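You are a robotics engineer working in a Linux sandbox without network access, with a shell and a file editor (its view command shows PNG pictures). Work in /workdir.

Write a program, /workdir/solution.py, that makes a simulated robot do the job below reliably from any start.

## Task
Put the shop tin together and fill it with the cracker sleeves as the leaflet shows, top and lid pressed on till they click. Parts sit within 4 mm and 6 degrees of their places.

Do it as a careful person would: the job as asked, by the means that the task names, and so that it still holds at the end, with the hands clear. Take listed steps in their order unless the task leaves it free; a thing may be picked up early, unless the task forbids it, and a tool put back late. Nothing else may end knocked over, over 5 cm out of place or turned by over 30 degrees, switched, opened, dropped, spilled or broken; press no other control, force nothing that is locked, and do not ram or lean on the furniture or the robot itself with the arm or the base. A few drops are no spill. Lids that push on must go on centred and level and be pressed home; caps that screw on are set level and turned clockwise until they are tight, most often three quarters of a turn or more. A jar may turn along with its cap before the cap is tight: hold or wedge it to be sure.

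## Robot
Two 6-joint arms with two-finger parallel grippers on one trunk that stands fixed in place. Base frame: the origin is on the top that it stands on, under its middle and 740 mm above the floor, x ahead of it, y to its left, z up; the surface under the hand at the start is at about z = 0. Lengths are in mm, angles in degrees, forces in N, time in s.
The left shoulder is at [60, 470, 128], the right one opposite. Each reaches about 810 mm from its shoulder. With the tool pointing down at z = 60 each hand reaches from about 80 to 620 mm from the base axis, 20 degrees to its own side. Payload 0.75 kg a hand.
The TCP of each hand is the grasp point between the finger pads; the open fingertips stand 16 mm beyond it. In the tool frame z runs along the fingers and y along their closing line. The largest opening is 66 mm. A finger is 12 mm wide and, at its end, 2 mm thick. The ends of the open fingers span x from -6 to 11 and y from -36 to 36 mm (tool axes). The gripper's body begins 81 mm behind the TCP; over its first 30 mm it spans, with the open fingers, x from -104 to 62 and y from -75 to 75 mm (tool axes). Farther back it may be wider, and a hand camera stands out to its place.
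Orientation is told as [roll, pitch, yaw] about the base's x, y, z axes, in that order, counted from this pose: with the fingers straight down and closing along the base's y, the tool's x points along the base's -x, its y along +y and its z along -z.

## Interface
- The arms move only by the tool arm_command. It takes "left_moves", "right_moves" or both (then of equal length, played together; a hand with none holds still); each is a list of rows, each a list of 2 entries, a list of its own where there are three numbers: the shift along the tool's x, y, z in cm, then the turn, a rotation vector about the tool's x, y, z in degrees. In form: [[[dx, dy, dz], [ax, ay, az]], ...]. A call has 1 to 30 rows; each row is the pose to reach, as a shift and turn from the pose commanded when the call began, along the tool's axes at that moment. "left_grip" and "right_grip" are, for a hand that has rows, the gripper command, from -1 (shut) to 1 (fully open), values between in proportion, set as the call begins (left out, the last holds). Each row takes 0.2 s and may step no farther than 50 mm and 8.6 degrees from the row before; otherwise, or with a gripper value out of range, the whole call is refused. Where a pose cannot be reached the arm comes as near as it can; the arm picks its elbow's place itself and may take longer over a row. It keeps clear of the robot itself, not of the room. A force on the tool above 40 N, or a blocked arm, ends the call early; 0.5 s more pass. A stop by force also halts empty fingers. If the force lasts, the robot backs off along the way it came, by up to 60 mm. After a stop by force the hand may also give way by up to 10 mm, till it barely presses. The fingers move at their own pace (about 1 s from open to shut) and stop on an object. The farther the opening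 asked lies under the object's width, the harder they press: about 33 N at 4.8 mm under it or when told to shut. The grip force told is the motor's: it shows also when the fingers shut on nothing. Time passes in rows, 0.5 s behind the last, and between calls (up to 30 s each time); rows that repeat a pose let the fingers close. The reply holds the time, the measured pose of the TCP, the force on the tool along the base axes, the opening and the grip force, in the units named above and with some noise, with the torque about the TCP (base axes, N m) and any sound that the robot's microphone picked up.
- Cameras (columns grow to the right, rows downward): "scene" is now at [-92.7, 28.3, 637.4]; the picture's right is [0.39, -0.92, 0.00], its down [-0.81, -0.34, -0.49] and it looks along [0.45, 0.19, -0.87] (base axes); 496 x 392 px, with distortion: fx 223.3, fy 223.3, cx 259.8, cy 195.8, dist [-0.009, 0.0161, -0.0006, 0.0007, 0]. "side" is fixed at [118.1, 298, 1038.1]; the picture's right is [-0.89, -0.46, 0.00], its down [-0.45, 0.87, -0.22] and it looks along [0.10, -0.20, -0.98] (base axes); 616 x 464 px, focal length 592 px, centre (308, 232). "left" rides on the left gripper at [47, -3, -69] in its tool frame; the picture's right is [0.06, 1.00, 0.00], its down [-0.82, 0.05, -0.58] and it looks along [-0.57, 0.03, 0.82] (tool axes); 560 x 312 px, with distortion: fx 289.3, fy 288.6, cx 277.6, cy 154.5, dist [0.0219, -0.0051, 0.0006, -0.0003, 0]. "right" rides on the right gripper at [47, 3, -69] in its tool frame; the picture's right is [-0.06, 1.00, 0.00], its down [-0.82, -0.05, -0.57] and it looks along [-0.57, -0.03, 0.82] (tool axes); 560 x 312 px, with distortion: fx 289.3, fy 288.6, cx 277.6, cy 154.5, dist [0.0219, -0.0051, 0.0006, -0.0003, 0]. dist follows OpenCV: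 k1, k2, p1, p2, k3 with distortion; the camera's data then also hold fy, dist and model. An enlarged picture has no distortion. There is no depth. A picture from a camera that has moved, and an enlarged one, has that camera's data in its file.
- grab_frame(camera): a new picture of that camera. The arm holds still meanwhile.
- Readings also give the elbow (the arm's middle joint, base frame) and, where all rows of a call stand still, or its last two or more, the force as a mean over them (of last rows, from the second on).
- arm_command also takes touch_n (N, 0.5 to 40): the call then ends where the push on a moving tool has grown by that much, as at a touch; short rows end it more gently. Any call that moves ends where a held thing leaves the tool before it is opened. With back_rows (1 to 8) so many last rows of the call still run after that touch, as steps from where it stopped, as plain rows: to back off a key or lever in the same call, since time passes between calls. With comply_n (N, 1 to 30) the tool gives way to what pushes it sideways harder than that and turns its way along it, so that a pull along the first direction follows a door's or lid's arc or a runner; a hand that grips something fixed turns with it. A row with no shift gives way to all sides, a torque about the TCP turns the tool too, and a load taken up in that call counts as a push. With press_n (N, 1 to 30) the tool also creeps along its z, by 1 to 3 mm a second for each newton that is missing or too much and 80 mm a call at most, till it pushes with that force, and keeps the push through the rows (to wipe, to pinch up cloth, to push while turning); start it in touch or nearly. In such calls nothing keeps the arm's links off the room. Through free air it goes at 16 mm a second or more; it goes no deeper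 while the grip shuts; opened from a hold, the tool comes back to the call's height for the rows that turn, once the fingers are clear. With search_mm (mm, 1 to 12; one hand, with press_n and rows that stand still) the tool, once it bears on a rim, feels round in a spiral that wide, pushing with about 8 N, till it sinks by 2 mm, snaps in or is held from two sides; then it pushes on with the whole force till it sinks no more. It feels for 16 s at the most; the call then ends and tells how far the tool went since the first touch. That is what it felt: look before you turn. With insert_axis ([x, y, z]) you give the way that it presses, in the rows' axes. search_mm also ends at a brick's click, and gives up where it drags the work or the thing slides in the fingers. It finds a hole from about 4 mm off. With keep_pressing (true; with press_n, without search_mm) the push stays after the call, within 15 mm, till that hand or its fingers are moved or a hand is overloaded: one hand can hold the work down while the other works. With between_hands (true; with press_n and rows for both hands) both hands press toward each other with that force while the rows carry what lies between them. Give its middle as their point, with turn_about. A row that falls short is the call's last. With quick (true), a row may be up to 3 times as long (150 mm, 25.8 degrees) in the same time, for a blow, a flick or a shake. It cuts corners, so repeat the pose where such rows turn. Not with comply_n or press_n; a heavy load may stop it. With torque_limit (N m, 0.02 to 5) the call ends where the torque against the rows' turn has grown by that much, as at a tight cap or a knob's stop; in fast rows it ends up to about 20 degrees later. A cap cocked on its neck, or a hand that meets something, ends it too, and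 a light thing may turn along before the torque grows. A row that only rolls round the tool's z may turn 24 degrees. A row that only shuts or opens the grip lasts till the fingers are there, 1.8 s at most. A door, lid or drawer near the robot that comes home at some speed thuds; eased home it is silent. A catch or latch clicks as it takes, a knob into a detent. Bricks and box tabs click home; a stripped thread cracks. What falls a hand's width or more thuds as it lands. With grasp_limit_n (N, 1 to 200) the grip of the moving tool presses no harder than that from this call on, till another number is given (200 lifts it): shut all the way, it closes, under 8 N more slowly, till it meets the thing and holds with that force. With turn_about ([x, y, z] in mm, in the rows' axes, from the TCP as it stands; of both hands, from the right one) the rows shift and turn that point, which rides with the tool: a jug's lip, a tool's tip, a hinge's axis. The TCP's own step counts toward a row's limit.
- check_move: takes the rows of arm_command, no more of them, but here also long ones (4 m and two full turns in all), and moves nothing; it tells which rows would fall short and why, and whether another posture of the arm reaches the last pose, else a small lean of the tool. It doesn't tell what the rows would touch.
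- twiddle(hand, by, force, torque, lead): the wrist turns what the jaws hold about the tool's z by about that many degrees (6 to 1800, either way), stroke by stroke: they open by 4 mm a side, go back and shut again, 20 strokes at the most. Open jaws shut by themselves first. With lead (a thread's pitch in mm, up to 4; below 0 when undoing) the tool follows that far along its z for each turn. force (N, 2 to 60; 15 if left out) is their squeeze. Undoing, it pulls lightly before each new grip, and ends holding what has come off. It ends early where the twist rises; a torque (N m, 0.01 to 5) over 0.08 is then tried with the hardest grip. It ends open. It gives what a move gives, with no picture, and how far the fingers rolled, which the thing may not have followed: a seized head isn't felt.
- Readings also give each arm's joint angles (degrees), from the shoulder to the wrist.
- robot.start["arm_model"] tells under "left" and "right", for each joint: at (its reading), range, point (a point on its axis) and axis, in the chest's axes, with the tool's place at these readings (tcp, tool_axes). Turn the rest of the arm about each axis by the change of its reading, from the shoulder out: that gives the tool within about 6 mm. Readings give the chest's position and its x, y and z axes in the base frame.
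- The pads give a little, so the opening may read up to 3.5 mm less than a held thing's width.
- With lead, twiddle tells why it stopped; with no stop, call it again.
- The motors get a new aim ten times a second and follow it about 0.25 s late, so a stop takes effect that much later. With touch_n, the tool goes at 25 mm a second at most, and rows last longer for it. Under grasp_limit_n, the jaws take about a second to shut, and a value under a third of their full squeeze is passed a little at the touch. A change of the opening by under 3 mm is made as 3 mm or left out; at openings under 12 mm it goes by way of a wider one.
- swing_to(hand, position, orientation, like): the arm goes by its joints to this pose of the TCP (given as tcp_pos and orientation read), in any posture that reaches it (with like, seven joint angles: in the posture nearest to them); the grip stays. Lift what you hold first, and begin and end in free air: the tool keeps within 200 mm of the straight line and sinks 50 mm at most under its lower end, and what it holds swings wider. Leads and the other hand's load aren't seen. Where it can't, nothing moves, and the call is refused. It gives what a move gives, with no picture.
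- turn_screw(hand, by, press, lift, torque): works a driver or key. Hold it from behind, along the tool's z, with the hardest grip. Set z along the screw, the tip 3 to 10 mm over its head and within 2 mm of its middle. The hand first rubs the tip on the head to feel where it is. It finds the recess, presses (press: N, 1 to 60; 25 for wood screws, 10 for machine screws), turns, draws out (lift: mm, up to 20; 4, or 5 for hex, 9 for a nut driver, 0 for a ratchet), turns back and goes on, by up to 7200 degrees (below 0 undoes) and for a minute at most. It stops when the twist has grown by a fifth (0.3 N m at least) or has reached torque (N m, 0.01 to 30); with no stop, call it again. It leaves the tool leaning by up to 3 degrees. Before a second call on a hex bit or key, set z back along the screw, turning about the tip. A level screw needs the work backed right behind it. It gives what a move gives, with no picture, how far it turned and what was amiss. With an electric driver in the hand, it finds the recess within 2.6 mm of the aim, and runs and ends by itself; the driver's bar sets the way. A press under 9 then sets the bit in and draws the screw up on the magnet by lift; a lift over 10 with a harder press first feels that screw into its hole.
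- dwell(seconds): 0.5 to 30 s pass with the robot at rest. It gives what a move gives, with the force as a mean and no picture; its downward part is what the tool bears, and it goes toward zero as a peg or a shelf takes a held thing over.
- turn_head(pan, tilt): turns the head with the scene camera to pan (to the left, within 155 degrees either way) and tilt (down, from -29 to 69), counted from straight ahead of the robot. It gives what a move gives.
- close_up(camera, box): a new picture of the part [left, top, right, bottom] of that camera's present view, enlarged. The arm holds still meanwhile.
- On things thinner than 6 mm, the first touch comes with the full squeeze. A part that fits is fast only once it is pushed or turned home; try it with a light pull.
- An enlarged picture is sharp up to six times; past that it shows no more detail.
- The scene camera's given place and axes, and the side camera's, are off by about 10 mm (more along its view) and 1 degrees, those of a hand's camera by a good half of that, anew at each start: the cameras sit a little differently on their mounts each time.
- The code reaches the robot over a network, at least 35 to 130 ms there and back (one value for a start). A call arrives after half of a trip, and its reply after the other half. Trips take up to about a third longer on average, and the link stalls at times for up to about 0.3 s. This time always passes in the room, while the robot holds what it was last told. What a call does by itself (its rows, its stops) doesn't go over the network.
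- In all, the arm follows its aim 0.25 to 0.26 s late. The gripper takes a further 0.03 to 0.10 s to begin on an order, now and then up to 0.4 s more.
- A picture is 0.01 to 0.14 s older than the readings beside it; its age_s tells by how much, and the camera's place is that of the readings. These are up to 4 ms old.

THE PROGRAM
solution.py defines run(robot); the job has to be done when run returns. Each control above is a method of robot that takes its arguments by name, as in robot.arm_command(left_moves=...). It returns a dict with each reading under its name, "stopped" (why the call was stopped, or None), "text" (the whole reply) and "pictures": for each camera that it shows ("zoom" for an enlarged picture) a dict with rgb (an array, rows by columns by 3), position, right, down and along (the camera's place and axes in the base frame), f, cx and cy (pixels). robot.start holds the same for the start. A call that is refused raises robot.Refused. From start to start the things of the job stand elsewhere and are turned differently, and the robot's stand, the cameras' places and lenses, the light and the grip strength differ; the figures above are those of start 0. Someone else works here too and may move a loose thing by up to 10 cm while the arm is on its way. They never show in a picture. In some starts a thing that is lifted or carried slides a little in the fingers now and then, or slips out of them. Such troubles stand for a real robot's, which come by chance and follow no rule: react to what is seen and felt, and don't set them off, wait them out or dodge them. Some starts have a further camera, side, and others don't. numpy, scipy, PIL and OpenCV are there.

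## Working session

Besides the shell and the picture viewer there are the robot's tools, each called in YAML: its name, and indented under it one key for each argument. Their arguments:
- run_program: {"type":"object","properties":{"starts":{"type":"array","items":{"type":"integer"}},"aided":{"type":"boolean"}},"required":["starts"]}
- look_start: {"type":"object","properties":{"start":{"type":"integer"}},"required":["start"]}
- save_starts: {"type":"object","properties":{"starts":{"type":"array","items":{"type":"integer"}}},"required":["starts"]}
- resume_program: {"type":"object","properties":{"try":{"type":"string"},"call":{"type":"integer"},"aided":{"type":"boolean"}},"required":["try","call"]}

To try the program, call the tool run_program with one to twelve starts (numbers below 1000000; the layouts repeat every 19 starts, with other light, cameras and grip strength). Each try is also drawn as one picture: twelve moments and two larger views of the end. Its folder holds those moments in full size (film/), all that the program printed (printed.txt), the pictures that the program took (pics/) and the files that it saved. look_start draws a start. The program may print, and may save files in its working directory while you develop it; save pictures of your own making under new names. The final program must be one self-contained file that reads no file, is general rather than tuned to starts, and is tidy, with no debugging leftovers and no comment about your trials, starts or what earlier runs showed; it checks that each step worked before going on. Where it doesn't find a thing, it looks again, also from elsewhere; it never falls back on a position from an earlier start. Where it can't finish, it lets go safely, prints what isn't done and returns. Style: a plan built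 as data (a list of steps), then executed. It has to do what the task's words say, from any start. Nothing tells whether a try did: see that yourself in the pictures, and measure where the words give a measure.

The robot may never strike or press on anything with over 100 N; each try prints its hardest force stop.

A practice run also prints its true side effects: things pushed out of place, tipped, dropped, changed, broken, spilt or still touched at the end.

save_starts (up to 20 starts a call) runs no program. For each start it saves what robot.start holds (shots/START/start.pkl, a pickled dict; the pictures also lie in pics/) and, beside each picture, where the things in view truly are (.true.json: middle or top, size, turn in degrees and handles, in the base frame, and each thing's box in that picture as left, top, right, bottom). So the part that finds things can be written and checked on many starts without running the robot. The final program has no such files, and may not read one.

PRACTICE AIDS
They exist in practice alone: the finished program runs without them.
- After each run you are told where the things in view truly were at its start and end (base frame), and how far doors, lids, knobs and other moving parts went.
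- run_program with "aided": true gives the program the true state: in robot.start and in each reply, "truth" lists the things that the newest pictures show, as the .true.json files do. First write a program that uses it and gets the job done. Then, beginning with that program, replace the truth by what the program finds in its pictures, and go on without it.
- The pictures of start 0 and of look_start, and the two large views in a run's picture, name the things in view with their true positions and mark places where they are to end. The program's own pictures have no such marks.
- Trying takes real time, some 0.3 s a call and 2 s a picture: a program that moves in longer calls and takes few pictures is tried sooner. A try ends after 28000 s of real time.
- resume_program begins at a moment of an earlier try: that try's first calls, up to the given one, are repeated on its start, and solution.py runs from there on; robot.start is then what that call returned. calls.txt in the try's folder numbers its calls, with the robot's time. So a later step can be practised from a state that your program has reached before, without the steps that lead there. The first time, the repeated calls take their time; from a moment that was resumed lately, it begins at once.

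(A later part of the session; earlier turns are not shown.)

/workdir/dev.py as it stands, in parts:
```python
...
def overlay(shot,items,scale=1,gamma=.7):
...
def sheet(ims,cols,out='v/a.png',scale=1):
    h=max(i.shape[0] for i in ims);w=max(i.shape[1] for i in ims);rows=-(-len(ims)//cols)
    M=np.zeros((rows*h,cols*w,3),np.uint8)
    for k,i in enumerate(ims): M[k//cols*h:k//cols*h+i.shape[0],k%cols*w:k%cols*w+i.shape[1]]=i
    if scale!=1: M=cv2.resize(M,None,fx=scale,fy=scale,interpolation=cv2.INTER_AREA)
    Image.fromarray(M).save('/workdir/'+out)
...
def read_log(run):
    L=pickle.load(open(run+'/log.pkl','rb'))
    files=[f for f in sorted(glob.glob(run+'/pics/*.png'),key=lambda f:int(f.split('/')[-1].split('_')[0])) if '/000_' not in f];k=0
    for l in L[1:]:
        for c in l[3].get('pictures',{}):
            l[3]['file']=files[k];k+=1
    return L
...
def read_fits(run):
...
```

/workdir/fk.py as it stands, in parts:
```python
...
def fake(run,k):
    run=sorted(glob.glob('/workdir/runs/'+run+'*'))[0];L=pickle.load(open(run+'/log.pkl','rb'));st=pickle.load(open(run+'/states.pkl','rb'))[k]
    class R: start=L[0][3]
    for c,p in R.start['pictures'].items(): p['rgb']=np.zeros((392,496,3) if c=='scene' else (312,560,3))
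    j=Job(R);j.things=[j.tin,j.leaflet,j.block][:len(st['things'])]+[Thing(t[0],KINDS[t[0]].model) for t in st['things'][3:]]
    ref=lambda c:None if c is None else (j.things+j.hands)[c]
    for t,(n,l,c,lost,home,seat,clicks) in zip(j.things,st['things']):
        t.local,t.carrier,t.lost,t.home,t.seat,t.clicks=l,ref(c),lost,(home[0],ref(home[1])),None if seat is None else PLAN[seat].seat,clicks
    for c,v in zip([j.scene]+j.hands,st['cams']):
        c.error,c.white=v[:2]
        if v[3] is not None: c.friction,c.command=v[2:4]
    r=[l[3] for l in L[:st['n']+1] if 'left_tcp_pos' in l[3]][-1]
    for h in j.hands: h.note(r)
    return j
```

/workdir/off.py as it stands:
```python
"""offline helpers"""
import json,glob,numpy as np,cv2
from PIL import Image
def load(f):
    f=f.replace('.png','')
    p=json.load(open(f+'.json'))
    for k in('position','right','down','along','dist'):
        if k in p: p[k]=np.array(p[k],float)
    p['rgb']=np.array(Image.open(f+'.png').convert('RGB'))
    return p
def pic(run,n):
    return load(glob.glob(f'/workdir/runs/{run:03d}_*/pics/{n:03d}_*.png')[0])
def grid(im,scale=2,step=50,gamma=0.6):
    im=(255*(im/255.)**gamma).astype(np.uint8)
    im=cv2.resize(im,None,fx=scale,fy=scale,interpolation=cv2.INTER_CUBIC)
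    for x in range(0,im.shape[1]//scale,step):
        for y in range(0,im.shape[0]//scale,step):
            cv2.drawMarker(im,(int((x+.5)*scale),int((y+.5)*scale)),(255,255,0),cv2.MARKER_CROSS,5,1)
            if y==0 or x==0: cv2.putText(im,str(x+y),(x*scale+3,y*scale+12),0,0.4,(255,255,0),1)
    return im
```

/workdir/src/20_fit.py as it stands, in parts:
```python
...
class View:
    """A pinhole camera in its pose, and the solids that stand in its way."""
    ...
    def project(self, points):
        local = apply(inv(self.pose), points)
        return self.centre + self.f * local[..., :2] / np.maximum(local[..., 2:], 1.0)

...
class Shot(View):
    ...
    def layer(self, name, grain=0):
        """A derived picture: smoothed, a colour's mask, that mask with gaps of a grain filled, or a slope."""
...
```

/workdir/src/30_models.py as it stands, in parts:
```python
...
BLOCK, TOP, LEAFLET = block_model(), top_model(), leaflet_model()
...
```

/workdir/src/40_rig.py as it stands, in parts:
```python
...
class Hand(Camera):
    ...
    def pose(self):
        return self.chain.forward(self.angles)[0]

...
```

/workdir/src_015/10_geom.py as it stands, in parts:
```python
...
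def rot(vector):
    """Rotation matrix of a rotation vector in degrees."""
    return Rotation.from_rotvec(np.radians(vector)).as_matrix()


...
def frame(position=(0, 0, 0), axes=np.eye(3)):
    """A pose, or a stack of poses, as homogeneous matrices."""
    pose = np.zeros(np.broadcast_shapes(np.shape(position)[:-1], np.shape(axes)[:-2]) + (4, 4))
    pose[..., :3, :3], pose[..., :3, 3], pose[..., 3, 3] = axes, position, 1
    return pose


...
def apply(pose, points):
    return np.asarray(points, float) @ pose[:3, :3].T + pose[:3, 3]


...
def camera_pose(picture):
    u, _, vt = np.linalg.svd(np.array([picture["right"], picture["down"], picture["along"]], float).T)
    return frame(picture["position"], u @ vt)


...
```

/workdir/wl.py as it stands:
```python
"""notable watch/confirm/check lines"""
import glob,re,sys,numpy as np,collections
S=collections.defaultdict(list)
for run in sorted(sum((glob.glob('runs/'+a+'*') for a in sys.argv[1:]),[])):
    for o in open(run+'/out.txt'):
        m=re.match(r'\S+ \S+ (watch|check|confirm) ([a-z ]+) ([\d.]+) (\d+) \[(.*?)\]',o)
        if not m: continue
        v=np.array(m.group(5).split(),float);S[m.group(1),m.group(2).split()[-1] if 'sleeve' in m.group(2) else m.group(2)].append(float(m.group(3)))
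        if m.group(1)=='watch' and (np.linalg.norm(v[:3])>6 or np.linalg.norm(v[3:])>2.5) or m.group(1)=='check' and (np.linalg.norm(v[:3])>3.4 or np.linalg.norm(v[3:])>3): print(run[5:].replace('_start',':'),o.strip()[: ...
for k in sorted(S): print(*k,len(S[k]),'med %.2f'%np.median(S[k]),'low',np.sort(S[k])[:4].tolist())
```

run_program:
  starts: [4,7,1000,1001,1002,1003,1004,1005,1006,1007]
  aided: true

```text
start 4: the program ran to its end; ended at 1266 s after 967 calls; force stops 0; side effects: none; picture: runs/019_start4/film.png
truly, at the start (base frame, mm): blue shop tin middle [230.0, 38.0, 58.0], turned -86.0 degrees; clear pane middle [225.0, 188.0, 74.0], turned -71.0 degrees; clear pane middle [268.0, 203.0, 74.0], turned -71.0 degrees; clear pane middle [310.0, 218.0, 74.0], turned -71.0 degrees; white divider middle [351.0, 232.0, 62.0], turned -71.0 degrees; brown divider middle [393.0, 246.0, 62.0], turned -71.0 degrees; green cracker sleeve middle [559.0, -209.0, 63.0], turned -149.0 degrees; green cracker sleeve middle [447.0, 56.0, 63.0], turned -6.0 degrees; pink cracker sleeve middle [353.0, -25.0, 63.0], turned 69.0 degrees; pink cracker sleeve middle [441.0, -30.0, 63.0], turned 103.0 degrees; blue tin top middle [339.0, -156.0, 26.0], turned -91.0 degrees; red tin lid middle [288.0, 402.0, 20.0], turned 25.0 degrees; slotted block middle [308.0, 217.0, 17.0], turned -71.0 degrees; tin leaflet middle [624.0, 70.0, 133.0], turned -86.0 degrees; small green cracker middle [271.0, -335.0, 14.0], turned -90.0 degrees; small green cracker middle [356.0, -335.0, 14.0], turned -20.0 degrees
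truly, at the end (base frame, mm): blue shop tin middle [231.0, 37.0, 58.0], turned -86.0 degrees; clear pane middle [168.0, 32.0, 66.0], turned -86.0 degrees; clear pane middle [236.0, -25.0, 66.0], turned 5.0 degrees; clear pane middle [226.0, 101.0, 66.0], turned 4.0 degrees; white divider middle [230.0, 37.0, 54.0], turned -86.0 degrees; brown divider middle [231.0, 38.0, 54.0], turned 4.0 degrees; green cracker sleeve middle [266.0, 9.0, 67.0], turned -102.0 degrees; green cracker sleeve middle [199.0, 66.0, 67.0], turned -4.0 degrees; pink cracker sleeve middle [260.0, 70.0, 67.0], turned 72.0 degrees; pink cracker sleeve middle [203.0, 4.0, 67.0], turned 105.0 degrees; blue tin top middle [231.0, 37.0, 131.0], turned -86.0 degrees; red tin lid middle [231.0, 37.0, 163.0], turned -16.0 degrees; bamboo post middle [228.0, -558.0, 69.0], turned -90.0 degrees; small yellow cracker middle [271.0, -421.0, 14.0], turned -60.0 degrees; small green cracker middle [271.0, -335.0, 14.0], turned -90.0 degrees; small yellow cracker middle [356.0, -421.0, 14.0], turned 10.0 degrees
The tin is put together, filled and closed.

start 7: the program ran to its end; ended at 1205 s after 848 calls; force stops 0; side effects: none; picture: runs/019_start7/film.png
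truly, at the start (base frame, mm): blue shop tin middle [276.0, 23.0, 58.0], turned 161.0 degrees; clear pane middle [259.0, 252.0, 74.0], turned -102.0 degrees; clear pane middle [303.0, 243.0, 74.0], turned -102.0 degrees; clear pane middle [347.0, 233.0, 74.0], turned -102.0 degrees; white divider middle [389.0, 225.0, 62.0], turned -102.0 degrees; brown divider middle [433.0, 215.0, 62.0], turned -102.0 degrees; green cracker sleeve middle [425.0, -204.0, 63.0], turned -19.0 degrees; green cracker sleeve middle [465.0, -95.0, 63.0], turned -93.0 degrees; pink cracker sleeve middle [551.0, -334.0, 63.0], turned 149.0 degrees; pink cracker sleeve middle [453.0, 73.0, 63.0], turned 166.0 degrees; blue tin top middle [223.0, -173.0, 26.0], turned -163.0 degrees; red tin lid middle [146.0, 220.0, 20.0], turned 169.0 degrees; slotted block middle [345.0, 234.0, 17.0], turned -102.0 degrees; small green cracker middle [356.0, -335.0, 14.0], turned -20.0 degrees; small green cracker middle [271.0, -335.0, 14.0], turned -90.0 degrees; tin leaflet middle [625.0, -4.0, 133.0], turned -94.0 degrees
truly, at the end (base frame, mm): blue shop tin middle [276.0, 22.0, 58.0], turned 162.0 degrees; clear pane middle [296.0, 82.0, 66.0], turned -18.0 degrees; clear pane middle [217.0, 42.0, 66.0], turned -108.0 degrees; clear pane middle [336.0, 2.0, 66.0], turned 72.0 degrees; white divider middle [276.0, 22.0, 54.0], turned -18.0 degrees; brown divider middle [277.0, 22.0, 54.0], turned -108.0 degrees; green cracker sleeve middle [236.0, 4.0, 67.0], turned 82.0 degrees; green cracker sleeve middle [314.0, 42.0, 67.0], turned -82.0 degrees; pink cracker sleeve middle [297.0, -15.0, 67.0], turned 146.0 degrees; pink cracker sleeve middle [256.0, 62.0, 67.0], turned 151.0 degrees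; blue tin top middle [276.0, 22.0, 131.0], turned 162.0 degrees; red tin lid middle [276.0, 22.0, 163.0], turned -180.0 degrees; bamboo post middle [228.0, -558.0, 69.0], turned -90.0 degrees; small yellow cracker middle [271.0, -421.0, 14.0], turned -60.0 degrees; small green cracker middle [271.0, -335.0, 14.0], turned -90.0 degrees; small yellow cracker middle [356.0, -421.0, 14.0], turned 10.0 degrees
The tin is put together, filled and closed.

start 1000: the program ran to its end; ended at 1264 s after 836 calls; force stops 0; side effects: none; picture: runs/019_start1000/film.png
truly, at the start (base frame, mm): blue shop tin middle [235.0, 21.0, 58.0], turned 87.0 degrees; clear pane middle [243.0, 185.0, 74.0], turned -90.0 degrees; clear pane middle [288.0, 185.0, 74.0], turned -90.0 degrees; clear pane middle [333.0, 185.0, 74.0], turned -90.0 degrees; white divider middle [376.0, 185.0, 62.0], turned -90.0 degrees; brown divider middle [421.0, 185.0, 62.0], turned -90.0 degrees; green cracker sleeve middle [411.0, -43.0, 63.0], turned -114.0 degrees; green cracker sleeve middle [409.0, 59.0, 63.0], turned 18.0 degrees; pink cracker sleeve middle [412.0, -169.0, 63.0], turned -175.0 degrees; pink cracker sleeve middle [602.0, -212.0, 63.0], turned -107.0 degrees; blue tin top middle [268.0, -181.0, 26.0], turned -175.0 degrees; red tin lid middle [125.0, 247.0, 20.0], turned 94.0 degrees; slotted block middle [331.0, 185.0, 17.0], turned -90.0 degrees; small green cracker middle [356.0, -335.0, 14.0], turned -20.0 degrees; small green cracker middle [271.0, -335.0, 14.0], turned -90.0 degrees; small green cracker middle [441.0, -335.0, 14.0], turned 50.0 degrees
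truly, at the end (base frame, mm): blue shop tin middle [235.0, 21.0, 58.0], turned 87.0 degrees; clear pane middle [297.0, 17.0, 66.0], turned -93.0 degrees; clear pane middle [237.0, 83.0, 66.0], turned -3.0 degrees; clear pane middle [231.0, -42.0, 66.0], turned -3.0 degrees; white divider middle [235.0, 21.0, 54.0], turned -93.0 degrees; brown divider middle [235.0, 21.0, 54.0], turned -2.0 degrees; green cracker sleeve middle [263.0, -9.0, 67.0], turned -28.0 degrees; green cracker sleeve middle [206.0, 53.0, 67.0], turned -5.0 degrees; pink cracker sleeve middle [203.0, -8.0, 67.0], turned 89.0 degrees; pink cracker sleeve middle [268.0, 51.0, 67.0], turned -82.0 degrees; blue tin top middle [235.0, 21.0, 131.0], turned 177.0 degrees; red tin lid middle [235.0, 21.0, 163.0], turned 89.0 degrees; bamboo post middle [228.0, -558.0, 69.0], turned -90.0 degrees; small yellow cracker middle [271.0, -421.0, 14.0], turned -60.0 degrees; small green cracker middle [271.0, -335.0, 14.0], turned -90.0 degrees; small yellow cracker middle [356.0, -421.0, 14.0], turned 10.0 degrees
The tin is put together, filled and closed.

start 1001: the program ran to its end; ended at 1306 s after 945 calls; force stops 0; side effects: none; picture: runs/019_start1001/film.png
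truly, at the start (base frame, mm): blue shop tin middle [330.0, 4.0, 58.0], turned 85.0 degrees; clear pane middle [220.0, 173.0, 74.0], turned -87.0 degrees; clear pane middle [265.0, 175.0, 74.0], turned -87.0 degrees; clear pane middle [310.0, 178.0, 74.0], turned -87.0 degrees; white divider middle [353.0, 180.0, 62.0], turned -87.0 degrees; brown divider middle [398.0, 183.0, 62.0], turned -87.0 degrees; green cracker sleeve middle [478.0, -1.0, 63.0], turned 54.0 degrees; green cracker sleeve middle [486.0, -122.0, 63.0], turned 92.0 degrees; pink cracker sleeve middle [363.0, -189.0, 63.0], turned -79.0 degrees; pink cracker sleeve middle [475.0, -204.0, 63.0], turned 174.0 degrees; blue tin top middle [130.0, -167.0, 26.0], turned -167.0 degrees; red tin lid middle [212.0, 339.0, 20.0], turned -145.0 degrees; slotted block middle [308.0, 178.0, 17.0], turned -87.0 degrees; small green cracker middle [356.0, -335.0, 14.0], turned -20.0 degrees; small green cracker middle [271.0, -335.0, 14.0], turned -90.0 degrees; small green cracker middle [441.0, -335.0, 14.0], turned 50.0 degrees
truly, at the end (base frame, mm): blue shop tin middle [331.0, 4.0, 58.0], turned 85.0 degrees; clear pane middle [393.0, -1.0, 66.0], turned -95.0 degrees; clear pane middle [337.0, 67.0, 66.0], turned -5.0 degrees; clear pane middle [326.0, -58.0, 66.0], turned -5.0 degrees; white divider middle [331.0, 4.0, 54.0], turned -95.0 degrees; brown divider middle [332.0, 4.0, 54.0], turned -5.0 degrees; green cracker sleeve middle [360.0, -29.0, 67.0], turned 50.0 degrees; green cracker sleeve middle [303.0, 39.0, 67.0], turned 112.0 degrees; pink cracker sleeve middle [365.0, 32.0, 67.0], turned -101.0 degrees; pink cracker sleeve middle [297.0, -23.0, 67.0], turned -161.0 degrees;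 blue tin top middle [331.0, 4.0, 131.0], turned 175.0 degrees; red tin lid middle [331.0, 4.0, 163.0], turned -149.0 degrees; bamboo post middle [228.0, -558.0, 69.0], turned -90.0 degrees; small yellow cracker middle [271.0, -421.0, 14.0], turned -60.0 degrees; small green cracker middle [271.0, -335.0, 14.0], turned -90.0 degrees; small yellow cracker middle [356.0, -421.0, 14.0], turned 10.0 degrees
The tin is put together, filled and closed.

start 1002: the program ran to its end; ended at 1199 s after 848 calls; force stops 0; side effects: none; picture: runs/019_start1002/film.png
truly, at the start (base frame, mm): blue shop tin middle [307.0, 63.0, 58.0], turned -69.0 degrees; clear pane middle [282.0, 225.0, 74.0], turned -78.0 degrees; clear pane middle [326.0, 234.0, 74.0], turned -78.0 degrees; clear pane middle [370.0, 244.0, 74.0], turned -78.0 degrees; white divider middle [411.0, 253.0, 62.0], turned -78.0 degrees; brown divider middle [455.0, 262.0, 62.0], turned -78.0 degrees; green cracker sleeve middle [126.0, 80.0, 63.0], turned -128.0 degrees; green cracker sleeve middle [476.0, -32.0, 63.0], turned -156.0 degrees; pink cracker sleeve middle [552.0, -284.0, 63.0], turned -85.0 degrees; pink cracker sleeve middle [468.0, -167.0, 63.0], turned -133.0 degrees; blue tin top middle [341.0, -139.0, 26.0], turned 4.0 degrees; red tin lid middle [236.0, 422.0, 20.0], turned -124.0 degrees; slotted block middle [367.0, 243.0, 17.0], turned -78.0 degrees; small green cracker middle [356.0, -285.0, 14.0], turned -20.0 degrees; small green cracker middle [271.0, -285.0, 14.0], turned -90.0 degrees; small green cracker middle [441.0, -285.0, 14.0], turned 50.0 degrees
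truly, at the end (base frame, mm): blue shop tin middle [307.0, 63.0, 58.0], turned -69.0 degrees; clear pane middle [248.0, 41.0, 66.0], turned -69.0 degrees; clear pane middle [285.0, 122.0, 66.0], turned 21.0 degrees; clear pane middle [329.0, 5.0, 66.0], turned 21.0 degrees; white divider middle [306.0, 62.0, 54.0], turned -69.0 degrees; brown divider middle [306.0, 63.0, 54.0], turned 21.0 degrees; green cracker sleeve middle [348.0, 45.0, 67.0], turned -152.0 degrees; green cracker sleeve middle [267.0, 80.0, 67.0], turned -135.0 degrees; pink cracker sleeve middle [326.0, 104.0, 67.0], turned -95.0 degrees; pink cracker sleeve middle [288.0, 23.0, 67.0], turned -101.0 degrees; blue tin top middle [307.0, 63.0, 131.0], turned 21.0 degrees; red tin lid middle [307.0, 63.0, 163.0], turned -179.0 degrees; bamboo post middle [228.0, -508.0, 69.0], turned -90.0 degrees; small yellow cracker middle [271.0, -371.0, 14.0], turned -60.0 degrees; small yellow cracker middle [356.0, -371.0, 14.0], turned 10.0 degrees; post holder middle [228.0, -590.0, 10.0], turned -90.0 degrees
The tin is put together, filled and closed.

start 1003: the program ran to its end; ended at 1219 s after 854 calls; force stops 0; side effects: none; picture: runs/019_start1003/film.png
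truly, at the start (base frame, mm): blue shop tin middle [269.0, -42.0, 58.0], turned -90.0 degrees; clear pane middle [95.0, 163.0, 74.0], turned -99.0 degrees; clear pane middle [140.0, 156.0, 74.0], turned -99.0 degrees; clear pane middle [184.0, 149.0, 74.0], turned -99.0 degrees; white divider middle [226.0, 142.0, 62.0], turned -99.0 degrees; brown divider middle [271.0, 135.0, 62.0], turned -99.0 degrees; green cracker sleeve middle [120.0, 23.0, 63.0], turned 78.0 degrees; green cracker sleeve middle [389.0, 43.0, 63.0], turned 84.0 degrees; pink cracker sleeve middle [412.0, -136.0, 63.0], turned -114.0 degrees; pink cracker sleeve middle [588.0, -235.0, 63.0], turned -10.0 degrees; blue tin top middle [215.0, -242.0, 26.0], turned -83.0 degrees; red tin lid middle [114.0, 307.0, 20.0], turned -99.0 degrees; slotted block middle [182.0, 149.0, 17.0], turned -99.0 degrees; tin leaflet middle [582.0, 31.0, 133.0], turned -88.0 degrees; small green cracker middle [306.0, -385.0, 14.0], turned -20.0 degrees; small green cracker middle [221.0, -385.0, 14.0], turned -90.0 degrees
truly, at the end (base frame, mm): blue shop tin middle [269.0, -42.0, 58.0], turned -90.0 degrees; clear pane middle [207.0, -40.0, 66.0], turned -90.0 degrees; clear pane middle [268.0, -104.0, 66.0], turned 180.0 degrees; clear pane middle [269.0, 21.0, 66.0], turned 0.0 degrees; white divider middle [268.0, -42.0, 54.0], turned -90.0 degrees; brown divider middle [268.0, -43.0, 54.0], turned 180.0 degrees; green cracker sleeve middle [301.0, -72.0, 67.0], turned 63.0 degrees; green cracker sleeve middle [237.0, -10.0, 67.0], turned 84.0 degrees; pink cracker sleeve middle [301.0, -11.0, 67.0], turned -99.0 degrees; pink cracker sleeve middle [239.0, -74.0, 67.0], turned 3.0 degrees; blue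 tin top middle [269.0, -42.0, 131.0], turned -90.0 degrees; red tin lid middle [269.0, -42.0, 163.0], turned -85.0 degrees; small yellow cracker middle [221.0, -471.0, 14.0], turned -60.0 degrees; small green cracker middle [221.0, -385.0, 14.0], turned -90.0 degrees; small yellow cracker middle [306.0, -471.0, 14.0], turned 10.0 degrees; small green cracker middle [306.0, -385.0, 14.0], turned -20.0 degrees
The tin is put together, filled and closed.

start 1004: the program ran to its end; ended at 1240 s after 874 calls; force stops 0; side effects: none; picture: runs/019_start1004/film.png
truly, at the start (base frame, mm): blue shop tin middle [242.0, 16.0, 58.0], turned -94.0 degrees; clear pane middle [57.0, 193.0, 74.0], turned -97.0 degrees; clear pane middle [102.0, 187.0, 74.0], turned -97.0 degrees; clear pane middle [147.0, 181.0, 74.0], turned -97.0 degrees; white divider middle [189.0, 176.0, 62.0], turned -97.0 degrees; brown divider middle [234.0, 170.0, 62.0], turned -97.0 degrees; green cracker sleeve middle [550.0, -169.0, 63.0], turned 130.0 degrees; green cracker sleeve middle [392.0, -101.0, 63.0], turned -33.0 degrees; pink cracker sleeve middle [387.0, 131.0, 63.0], turned 145.0 degrees; pink cracker sleeve middle [405.0, -187.0, 63.0], turned -4.0 degrees; blue tin top middle [160.0, -175.0, 26.0], turned 10.0 degrees; red tin lid middle [295.0, 331.0, 20.0], turned 78.0 degrees; tin leaflet middle [584.0, 112.0, 133.0], turned -93.0 degrees; slotted block middle [144.0, 182.0, 17.0], turned -97.0 degrees; small green cracker middle [221.0, -335.0, 14.0], turned -90.0 degrees; small green cracker middle [306.0, -335.0, 14.0], turned -20.0 degrees
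truly, at the end (base frame, mm): blue shop tin middle [242.0, 15.0, 58.0], turned -95.0 degrees; clear pane middle [180.0, 20.0, 66.0], turned -95.0 degrees; clear pane middle [247.0, 78.0, 66.0], turned -4.0 degrees; clear pane middle [237.0, -47.0, 66.0], turned 175.0 degrees; white divider middle [242.0, 14.0, 54.0], turned -95.0 degrees; brown divider middle [242.0, 15.0, 54.0], turned -5.0 degrees; green cracker sleeve middle [214.0, 50.0, 67.0], turned 141.0 degrees; green cracker sleeve middle [271.0, -18.0, 67.0], turned -23.0 degrees; pink cracker sleeve middle [276.0, 43.0, 67.0], turned 109.0 degrees; pink cracker sleeve middle [211.0, -13.0, 67.0], turned 6.0 degrees; blue tin top middle [242.0, 15.0, 131.0], turned -5.0 degrees; red tin lid middle [242.0, 15.0, 163.0], turned 29.0 degrees; bamboo post middle [178.0, -558.0, 69.0], turned -90.0 degrees; small yellow cracker middle [221.0, -421.0, 14.0], turned -60.0 degrees; small yellow cracker middle [306.0, -421.0, 14.0], turned 10.0 degrees; small green cracker middle [221.0, -335.0, 14.0], turned -90.0 degrees
The tin is put together, filled and closed.

start 1005: the program ran to its end; ended at 1201 s after 859 calls; force stops 0; side effects: none; picture: runs/019_start1005/film.png
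truly, at the start (base frame, mm): blue shop tin middle [316.0, 10.0, 58.0], turned -90.0 degrees; clear pane middle [257.0, 155.0, 74.0], turned -72.0 degrees; clear pane middle [300.0, 169.0, 74.0], turned -72.0 degrees; clear pane middle [343.0, 183.0, 74.0], turned -72.0 degrees; white divider middle [383.0, 197.0, 62.0], turned -72.0 degrees; brown divider middle [426.0, 211.0, 62.0], turned -72.0 degrees; green cracker sleeve middle [463.0, -141.0, 63.0], turned -108.0 degrees; green cracker sleeve middle [508.0, -232.0, 63.0], turned -101.0 degrees; pink cracker sleeve middle [450.0, 48.0, 63.0], turned -53.0 degrees; pink cracker sleeve middle [489.0, -64.0, 63.0], turned -102.0 degrees; blue tin top middle [272.0, -178.0, 26.0], turned 123.0 degrees; red tin lid middle [374.0, 347.0, 20.0], turned -21.0 degrees; slotted block middle [341.0, 183.0, 17.0], turned -72.0 degrees; small green cracker middle [271.0, -335.0, 14.0], turned -90.0 degrees; small green cracker middle [356.0, -335.0, 14.0], turned -20.0 degrees; tin leaflet middle [642.0, 57.0, 133.0], turned -88.0 degrees
truly, at the end (base frame, mm): blue shop tin middle [317.0, 11.0, 58.0], turned -90.0 degrees; clear pane middle [253.0, 12.0, 66.0], turned -90.0 degrees; clear pane middle [317.0, 74.0, 66.0], turned 0.0 degrees; clear pane middle [317.0, -52.0, 66.0], turned 0.0 degrees; white divider middle [317.0, 11.0, 54.0], turned -90.0 degrees; brown divider middle [317.0, 12.0, 54.0], turned 0.0 degrees; green cracker sleeve middle [285.0, 41.0, 67.0], turned -79.0 degrees; green cracker sleeve middle [347.0, -21.0, 67.0], turned -70.0 degrees; pink cracker sleeve middle [348.0, 42.0, 67.0], turned -69.0 degrees; pink cracker sleeve middle [285.0, -20.0, 67.0], turned -101.0 degrees; blue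 tin top middle [317.0, 11.0, 131.0], turned 90.0 degrees; red tin lid middle [317.0, 11.0, 163.0], turned -65.0 degrees; bamboo post middle [228.0, -558.0, 69.0], turned -90.0 degrees; small yellow cracker middle [271.0, -421.0, 14.0], turned -60.0 degrees; small green cracker middle [271.0, -335.0, 14.0], turned -90.0 degrees; small yellow cracker middle [356.0, -421.0, 14.0], turned 10.0 degrees
While trying to put the lid on and press it till it clicks: the lid is not where it was.
The tin is put together, filled and closed.

start 1006: the program ran to its end; ended at 1319 s after 933 calls; force stops 0; side effects: none; picture: runs/019_start1006/film.png
truly, at the start (base frame, mm): blue shop tin middle [287.0, 2.0, 58.0], turned -95.0 degrees; clear pane middle [284.0, 168.0, 74.0], turned -78.0 degrees; clear pane middle [328.0, 177.0, 74.0], turned -78.0 degrees; clear pane middle [372.0, 187.0, 74.0], turned -78.0 degrees; white divider middle [414.0, 195.0, 62.0], turned -78.0 degrees; brown divider middle [458.0, 204.0, 62.0], turned -78.0 degrees; green cracker sleeve middle [629.0, -210.0, 63.0], turned -87.0 degrees; green cracker sleeve middle [452.0, -101.0, 63.0], turned -97.0 degrees; pink cracker sleeve middle [389.0, -214.0, 63.0], turned -101.0 degrees; pink cracker sleeve middle [469.0, -14.0, 63.0], turned -60.0 degrees; blue tin top middle [218.0, -175.0, 26.0], turned -81.0 degrees; red tin lid middle [76.0, 156.0, 20.0], turned 34.0 degrees; slotted block middle [370.0, 186.0, 17.0], turned -78.0 degrees; small green cracker middle [356.0, -335.0, 14.0], turned -20.0 degrees; small green cracker middle [271.0, -335.0, 14.0], turned -90.0 degrees; small green cracker middle [441.0, -335.0, 14.0], turned 50.0 degrees
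truly, at the end (base frame, mm): blue shop tin middle [288.0, 5.0, 58.0], turned -95.0 degrees; clear pane middle [226.0, 11.0, 66.0], turned -95.0 degrees; clear pane middle [293.0, 67.0, 66.0], turned -6.0 degrees; clear pane middle [283.0, -57.0, 66.0], turned -5.0 degrees; white divider middle [288.0, 5.0, 54.0], turned -96.0 degrees; brown divider middle [287.0, 6.0, 54.0], turned -6.0 degrees; green cracker sleeve middle [260.0, 38.0, 67.0], turned -47.0 degrees; green cracker sleeve middle [316.0, -29.0, 67.0], turned -89.0 degrees; pink cracker sleeve middle [254.0, -22.0, 67.0], turned -87.0 degrees; pink cracker sleeve middle [322.0, 33.0, 67.0], turned -49.0 degrees; blue tin top middle [288.0, 5.0, 131.0], turned -95.0 degrees; red tin lid middle [288.0, 5.0, 163.0], turned 60.0 degrees; bamboo post middle [228.0, -558.0, 69.0], turned -90.0 degrees; small yellow cracker middle [271.0, -421.0, 14.0], turned -60.0 degrees; small green cracker middle [271.0, -335.0, 14.0], turned -90.0 degrees; small yellow cracker middle [356.0, -421.0, 14.0], turned 10.0 degrees
The tin is put together, filled and closed.

start 1007: the program ran to its end; ended at 1209 s after 858 calls; force stops 0; side effects: none; picture: runs/019_start1007/film.png
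truly, at the start (base frame, mm): blue shop tin middle [310.0, 41.0, 58.0], turned -87.0 degrees; clear pane middle [215.0, 301.0, 74.0], turned -102.0 degrees; clear pane middle [260.0, 292.0, 74.0], turned -102.0 degrees; clear pane middle [304.0, 283.0, 74.0], turned -102.0 degrees; white divider middle [345.0, 274.0, 62.0], turned -102.0 degrees; brown divider middle [390.0, 265.0, 62.0], turned -102.0 degrees; green cracker sleeve middle [143.0, 47.0, 63.0], turned -95.0 degrees; green cracker sleeve middle [438.0, 9.0, 63.0], turned 122.0 degrees; pink cracker sleeve middle [472.0, 139.0, 63.0], turned -81.0 degrees; pink cracker sleeve middle [451.0, -89.0, 63.0], turned -82.0 degrees; blue tin top middle [303.0, -140.0, 26.0], turned 1.0 degrees; red tin lid middle [355.0, 440.0, 20.0], turned -2.0 degrees; slotted block middle [301.0, 283.0, 17.0], turned -102.0 degrees; small green cracker middle [356.0, -285.0, 14.0], turned -20.0 degrees; small green cracker middle [271.0, -285.0, 14.0], turned -90.0 degrees; small green cracker middle [441.0, -285.0, 14.0], turned 50.0 degrees
truly, at the end (base frame, mm): blue shop tin middle [310.0, 41.0, 58.0], turned -87.0 degrees; clear pane middle [248.0, 39.0, 66.0], turned -88.0 degrees; clear pane middle [313.0, -22.0, 66.0], turned -178.0 degrees; clear pane middle [308.0, 104.0, 66.0], turned 3.0 degrees; white divider middle [311.0, 40.0, 54.0], turned -87.0 degrees; brown divider middle [311.0, 40.0, 54.0], turned 2.0 degrees; green cracker sleeve middle [278.0, 70.0, 67.0], turned -63.0 degrees; green cracker sleeve middle [342.0, 11.0, 67.0], turned 110.0 degrees; pink cracker sleeve middle [339.0, 73.0, 67.0], turned -110.0 degrees; pink cracker sleeve middle [280.0, 9.0, 67.0], turned -79.0 degrees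; blue tin top middle [310.0, 41.0, 131.0], turned 2.0 degrees; red tin lid middle [310.0, 41.0, 163.0], turned -59.0 degrees; bamboo post middle [228.0, -508.0, 69.0], turned -90.0 degrees; small yellow cracker middle [271.0, -371.0, 14.0], turned -60.0 degrees; small yellow cracker middle [356.0, -371.0, 14.0], turned 10.0 degrees; post holder middle [228.0, -590.0, 10.0], turned -90.0 degrees
The tin is put together, filled and closed.
```

```bash
cd /workdir; cp -r src src_019; python ev.py 019 2>&1 | grep -v "snap\|click" | sed 's/ f[0-9]* check lid.\{0,22\}pane/ pane/' | cut -c1-220; python wl.py 019 | grep -v "watch top .* z " | cut -c1-150; grep -h "pressed" runs/019*/out.txt | awk '{print $4}' | sort -n | uniq -c | tr '\n' ' '
```

```text
## 019_start1000 836/1264 pane(62.1,-1,-0) pane(62.0,1,-0) pane(63.1,1,-0) w(0,0,-0;0) b(0,0,-0;1) g(-28,-30)=2.9 g(30,31)=0.7 p(-31,30)=0.7 p(32,-31)=0.8 top(0,0,131) lid(0,0,163)
## 019_start1001 945/1305 pane(62.2,0,-0) pane(63.3,-0,-0) pane(62.2,-0,-0) w(-0,0,-0;0) b(0,-1,-0;0) g(-30,-32)=1.0 g(32,31)=1.4 p(31,-31)=0.5 p(-30,32)=1.3 top(-0,0,131) lid(-0,0,163)
## 019_start1002 848/1198 pane(63.0,-1,0) pane(63.0,1,0) pane(62.0,-0,0) w(1,-1,0;0) b(-0,-1,0;0) g(31,32)=1.0 g(-30,-31)=0.8 p(-31,32)=1.5 p(31,-32)=1.2 top(0,0,131) lid(0,0,163)
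## 019_start1003 854/1219 pane(62.0,-2,0) pane(62.0,-1,0) pane(63.0,0,0) w(0,-1,0;0) b(1,-1,0;0) g(30,32)=1.4 g(-32,-32)=1.4 p(-31,32)=1.0 p(32,-30)=1.4 top(0,0,131) lid(0,0,163)
## 019_start1004 874/1239 pane(62.2,0,0) pane(63.2,-1,0) pane(62.2,0,0) w(1,0,0;0) b(0,0,0;0) g(-32,-31)=1.4 g(30,32)=1.0 p(-31,31)=0.5 p(31,-28)=2.6 top(0,0,131) lid(0,0,163)
## 019_start1005 859/1201 pane(64.0,-1,0) pane(63.0,0,0) pane(63.0,0,0) w(0,0,0;0) b(-1,0,0;0) g(-30,-32)=1.4 g(32,30)=1.4 p(-31,31)=0.0 p(31,-32)=1.0 top(0,0,131) lid(0,0,163)
    774/1085 f270 TROUBLE the lid is not where it was
## 019_start1006 933/1318 pane(62.3,-1,0) pane(62.2,-0,0) pane(62.2,0,0) w(0,0,0;-1) b(-1,-1,0;-1) g(-30,-31)=0.6 g(31,31)=0.5 p(30,-32)=1.3 p(-31,31)=0.5 top(0,0,131) lid(0,0,163)
## 019_start1007 858/1209 pane(62.0,-1,-0) pane(63.1,-0,-0) pane(63.0,1,-0) w(1,1,-0;0) b(1,1,-0;-1) g(-31,-30)=0.7 g(32,30)=0.9 p(-30,31)=0.7 p(30,-32)=0.9 top(0,0,131) lid(0,0,163)
## 019_start4 967/1266 pane(63.2,1,-0) pane(62.2,1,-0) pane(64.2,-1,-0) w(-0,-1,-0;0) b(-1,0,-0;0) g(30,33)=2.1 g(-31,-30)=1.1 p(-31,31)=0.3 p(31,-30)=0.8 top(0,0,131) lid(0,0,163)
## 019_start7 848/1205 pane(63.2,-0,0) pane(62.3,-1,0) pane(63.2,0,0) w(0,0,0;0) b(-1,-0,0;0) g(32,29)=2.1 g(-30,-31)=1.1 p(-31,29)=2.3 p(31,-32)=0.9 top(0,0,131) lid(0,0,163)
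019:1000 105/192 f80 watch pane 0.39 301 [2.9 12.4 -2 7.5 -0.4 0.3] z 130.99 open 1.9 T- [7.1 5.4 -6] tilt 8
019:1000 298/491 f143 watch white divider 0.64 315 [1.9 -4.4 0.1 -3.9 0 -0.2] z 148.12 open 1.9 T- [6.2 -1.1 -3] tilt 4
019:1000 784/1185 f276 watch lid 0.62 302 [0.7 -0.6 -7.2 -1.3 -0.5 0] z 166.91 open 24.1 T- [6.7 -0.9 -9.1] tilt 1
019:1001 475/648 f237 watch brown divider 0.62 280 [-5.2 0.6 -3.1 0.3 4 0.1] z 130.28 open 1.8 T- [-3.4 1.8 -3.4] tilt 4
019:1002 212/323 f117 check pane 0.36 118 [-1 3.3 -6.1 -0.6 -0.7 -0.2] 2 T- [1 -1.1 0] tilt 0
019:1004 511/744 f180 watch pink sleeve 0.67 616 [-3.1 -2.2 5.1 -0.1 -0.1 0] z 153.39 open 47.2 T- [-7.8 -4.4 1.7] tilt 0
019:1004 663/947 f214 watch green sleeve 0.69 384 [-4.1 -2.3 5.6 0 -0.1 0] z 150.58 open 47.2 T- [-7.6 -4.3 3] tilt 1
019:4 613/788 f270 watch pink sleeve 0.79 493 [-1.3 -0.1 -14.6 0.3 0 0] z 132.42 open 47.2 T- [-6.3 5.5 -16] tilt 0
check brown divider 10 med 0.52 low [0.44, 0.44, 0.45, 0.49]
check lid 20 med 0.68 low [0.59, 0.6, 0.62, 0.63]
check pane 40 med 0.29 low [0.19, 0.19, 0.22, 0.23]
check sleeve 40 med 0.78 low [0.7, 0.71, 0.73, 0.73]
check top 20 med 0.46 low [0.31, 0.35, 0.37, 0.38]
check white divider 10 med 0.50 low [0.43, 0.48, 0.49, 0.5]
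confirm block 100 med 0.56 low [0.37, 0.39, 0.4, 0.4]
confirm lid 22 med 0.61 low [0.02, 0.47, 0.47, 0.51]
confirm sleeve 80 med 0.73 low [0.49, 0.51, 0.53, 0.55]
confirm tin 351 med 0.47 low [0.32, 0.32, 0.32, 0.33]
confirm top 20 med 0.36 low [0.28, 0.29, 0.29, 0.3]
watch brown divider 31 med 0.62 low [0.52, 0.54, 0.55, 0.56]
watch lid 30 med 0.64 low [0.56, 0.57, 0.58, 0.59]
watch pane 90 med 0.50 low [0.26, 0.28, 0.31, 0.32]
watch sleeve 120 med 0.73 low [0.62, 0.63, 0.64, 0.64]
watch top 30 med 0.37 low [0.32, 0.33, 0.34, 0.34]
watch white divider 30 med 0.64 low [0.57, 0.58, 0.58, 0.59]
     20 10      20 18      10 24       2 30 
```

```bash
cd /workdir && cat > lf.py <<'EOF'
from dev import *
ims=[];seen={}
for run in sorted(glob.glob('runs/01[4589]*'),reverse=True):
    s=int(run.split('start')[1])%19
    if s in seen or not glob.glob(run+'/states.pkl'): continue
    S=pickle.load(open(run+'/states.pkl','rb'))
    if 1 not in S or S[1]['things'][1][3] or run[5:8]=='014': continue
    L=read_log(run);l=L[S[1]['n']+1];p=load(l[3]['file']);v=View(p,camera_pose(p));pose=S[1]['things'][1][1]
    slope=frame((0,-94,8),rot([-30,0,0]));ring=apply(pose@slope,[[-210,0,297],[210,0,297],[210,0,0],[-210,0,0]])
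    H=cv2.getPerspectiveTransform(np.float32(v.project(ring)),np.float32([[0,0],[500,0],[500,354],[0,354]]))
    im=cv2.warpPerspective(p['rgb'],H,(500,354),flags=cv2.INTER_CUBIC);cv2.putText(im,str(s),(5,20),0,.7,(255,0,0),2);seen[s]=im
print(sorted(seen));sheet([seen[k] for k in sorted(seen)],4,scale=.95)
EOF
python lf.py
```

```text
[0, 7, 10, 11, 12, 13, 14, 15, 16, 17, 18]
```

View /workdir/v/a.png

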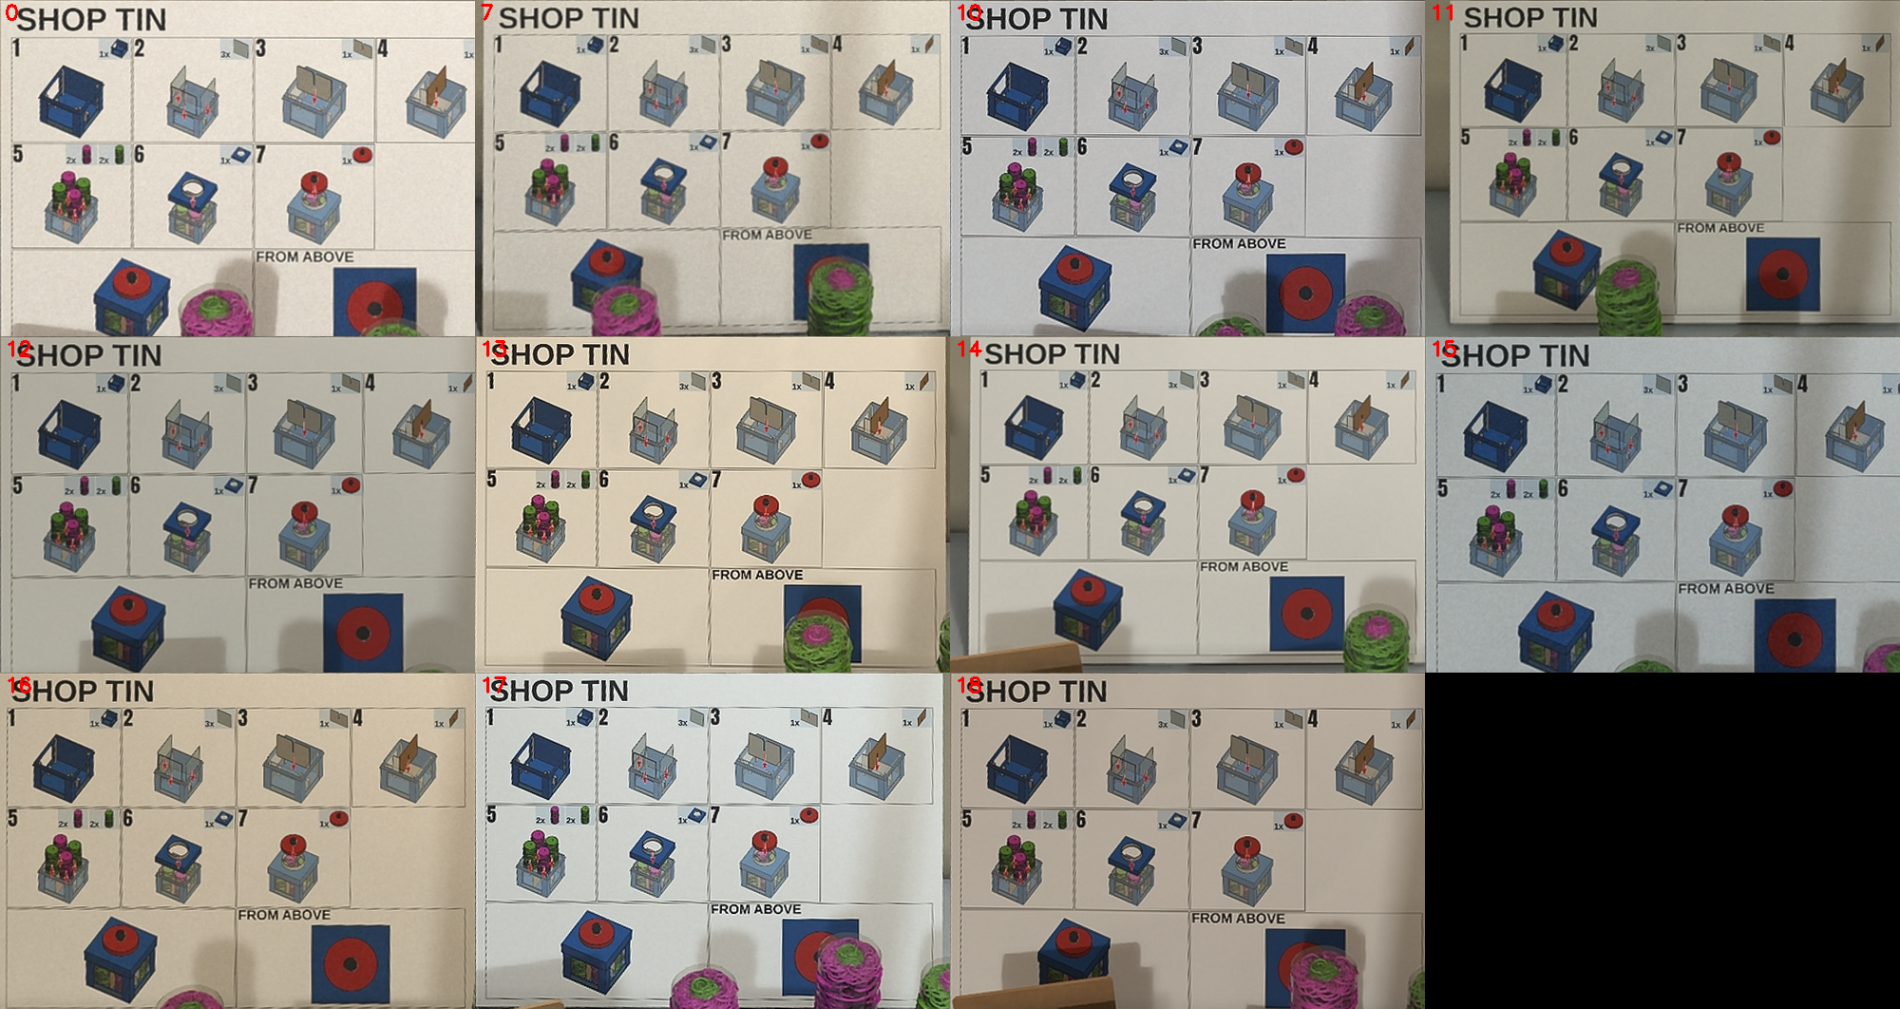

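```bash
cd /workdir && ls runs/019_start1000/film | tr '\n' ' '; grep "leaflet" runs/019_start4/out.txt | cut -c1-100 | head -12; grep -c "cand leaflet" runs/019*/out.txt | cut -d: -f2 | tr '\n' ' '
```

```text
00_0s.png 01_35s.png 02_87s.png 03_133s.png 04_208s.png 05_288s.png 06_444s.png 07_614s.png 08_761s.png 09_890s.png 10_1101s.png 11_1264s.png 13/11 f7 cand leaflet scene 0.27 0.08 240 [623.1 59.7] -102.27
15/11 f9 cand leaflet scene 0.1 0.26 240 [652.6 -55.3] -85.34
17/11 f11 cand leaflet scene 0.03 0.19 240 [547.1 25.2] -85.68
19/11 f13 cand leaflet scene 0.02 0.19 240 [626.5 261.6] -85.32
21/11 f15 cand leaflet scene 0 0.07 214 [473.5 61.5] -124.58
23/11 f17 cand leaflet scene 0.27 0.07 240 [607.6 46.4] -106.52
25/11 f19 cand leaflet scene 0.1 0.26 240 [652.7 -55.3] -85.34
27/11 f21 cand leaflet scene 0.03 0.19 240 [547.2 25.2] -85.62
29/11 f23 cand leaflet scene 0.02 0.19 240 [626.4 261.6] -85.3
31/11 f25 cand leaflet scene 0 0.07 214 [473.5 61.4] -124.54
34/11 f27 cand leaflet scene 0.27 0.08 240 [623.2 60.1] -102.37
36/11 f29 cand leaflet scene 0.11 0.26 240 [652.7 -55.3] -85.31
2 24 2 2 2 2 2 2 16 2 
```

View /workdir/runs/019_start1000/film.png

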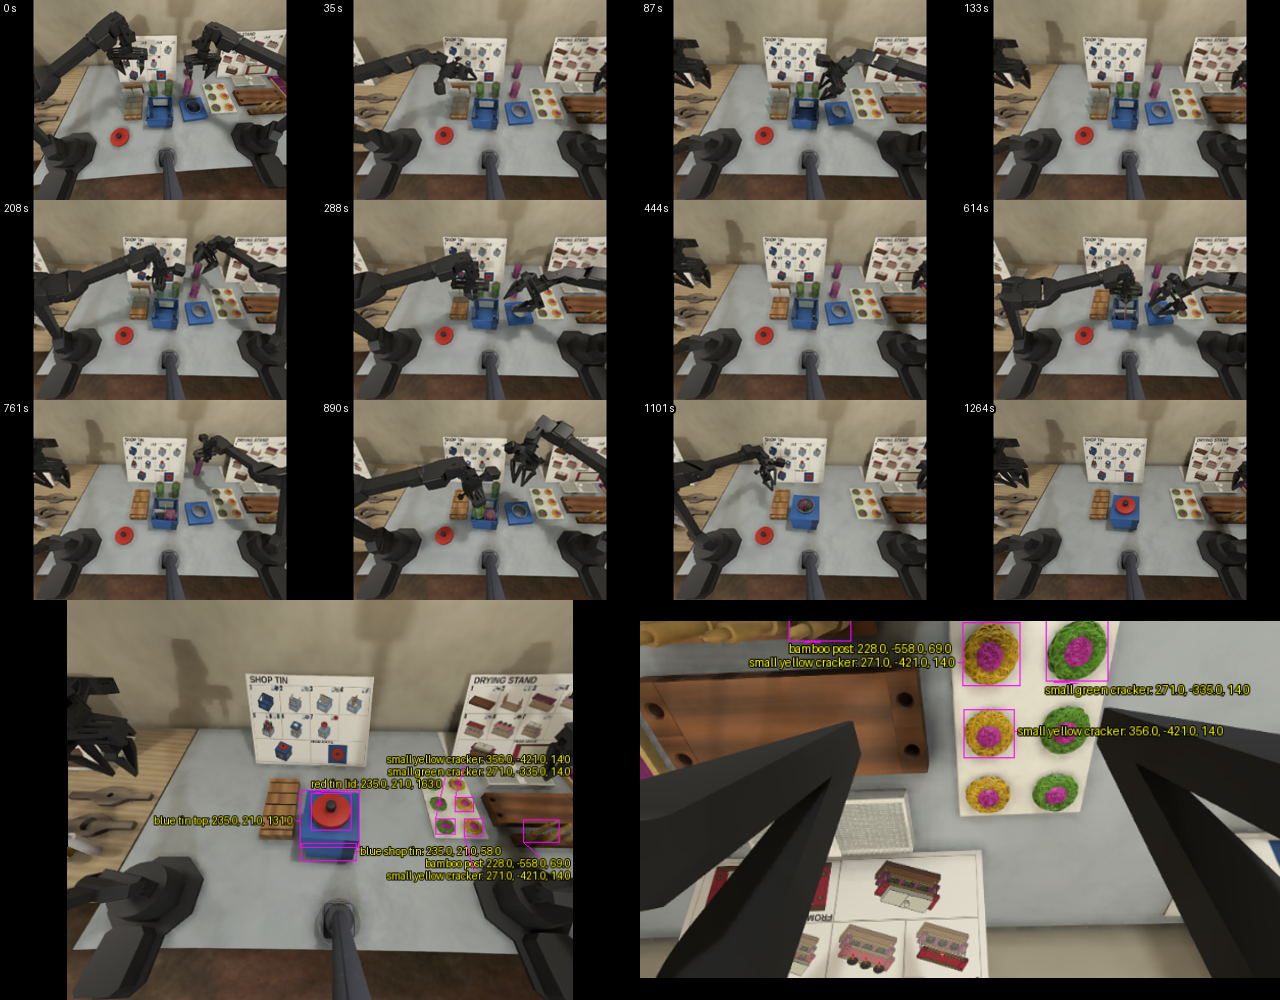

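```bash
cd /workdir && grep "leaflet" runs/019_start1006/out.txt | cut -c1-100 | sed -n '1,3p;14,17p'; grep "leaflet" runs/019_start4/out.txt | tail -3; cat > lf2.py <<'EOF'
from dev import *
ims=[]
for r in ('019_start4','019_start1006'):
    L,F=read_fits(r);k=[i for i,f in enumerate(F) if f['model']=='LEAFLET'][0];f=F[k];s=f['load']()[0]
    ims+=[overlay(s,[(LEAFLET,f['fit'].pose),(LEAFLET,f['guess'],(0,255,255))]),np.uint8(255*np.dstack([s.layer('paper')]*3))]
sheet(ims,4,scale=.9)
EOF
python lf2.py
```

```text
13/11 f7 cand leaflet scene 0.33 0.49 240 [637.6 93.2] -89
60/124 f47 cand leaflet scene 0.3 0.54 240 [626.1 97.7] -90.11
40/11 f33 cand leaflet scene 0.02 0.19 240 [626.5 258.1] -85.27
42/11 f35 cand leaflet scene 0 0.07 214 [473.5 61.5] -124.59
87/127 f74 cand leaflet scene 0.25 0.49 240 [634.1 59.6] -86.99
```

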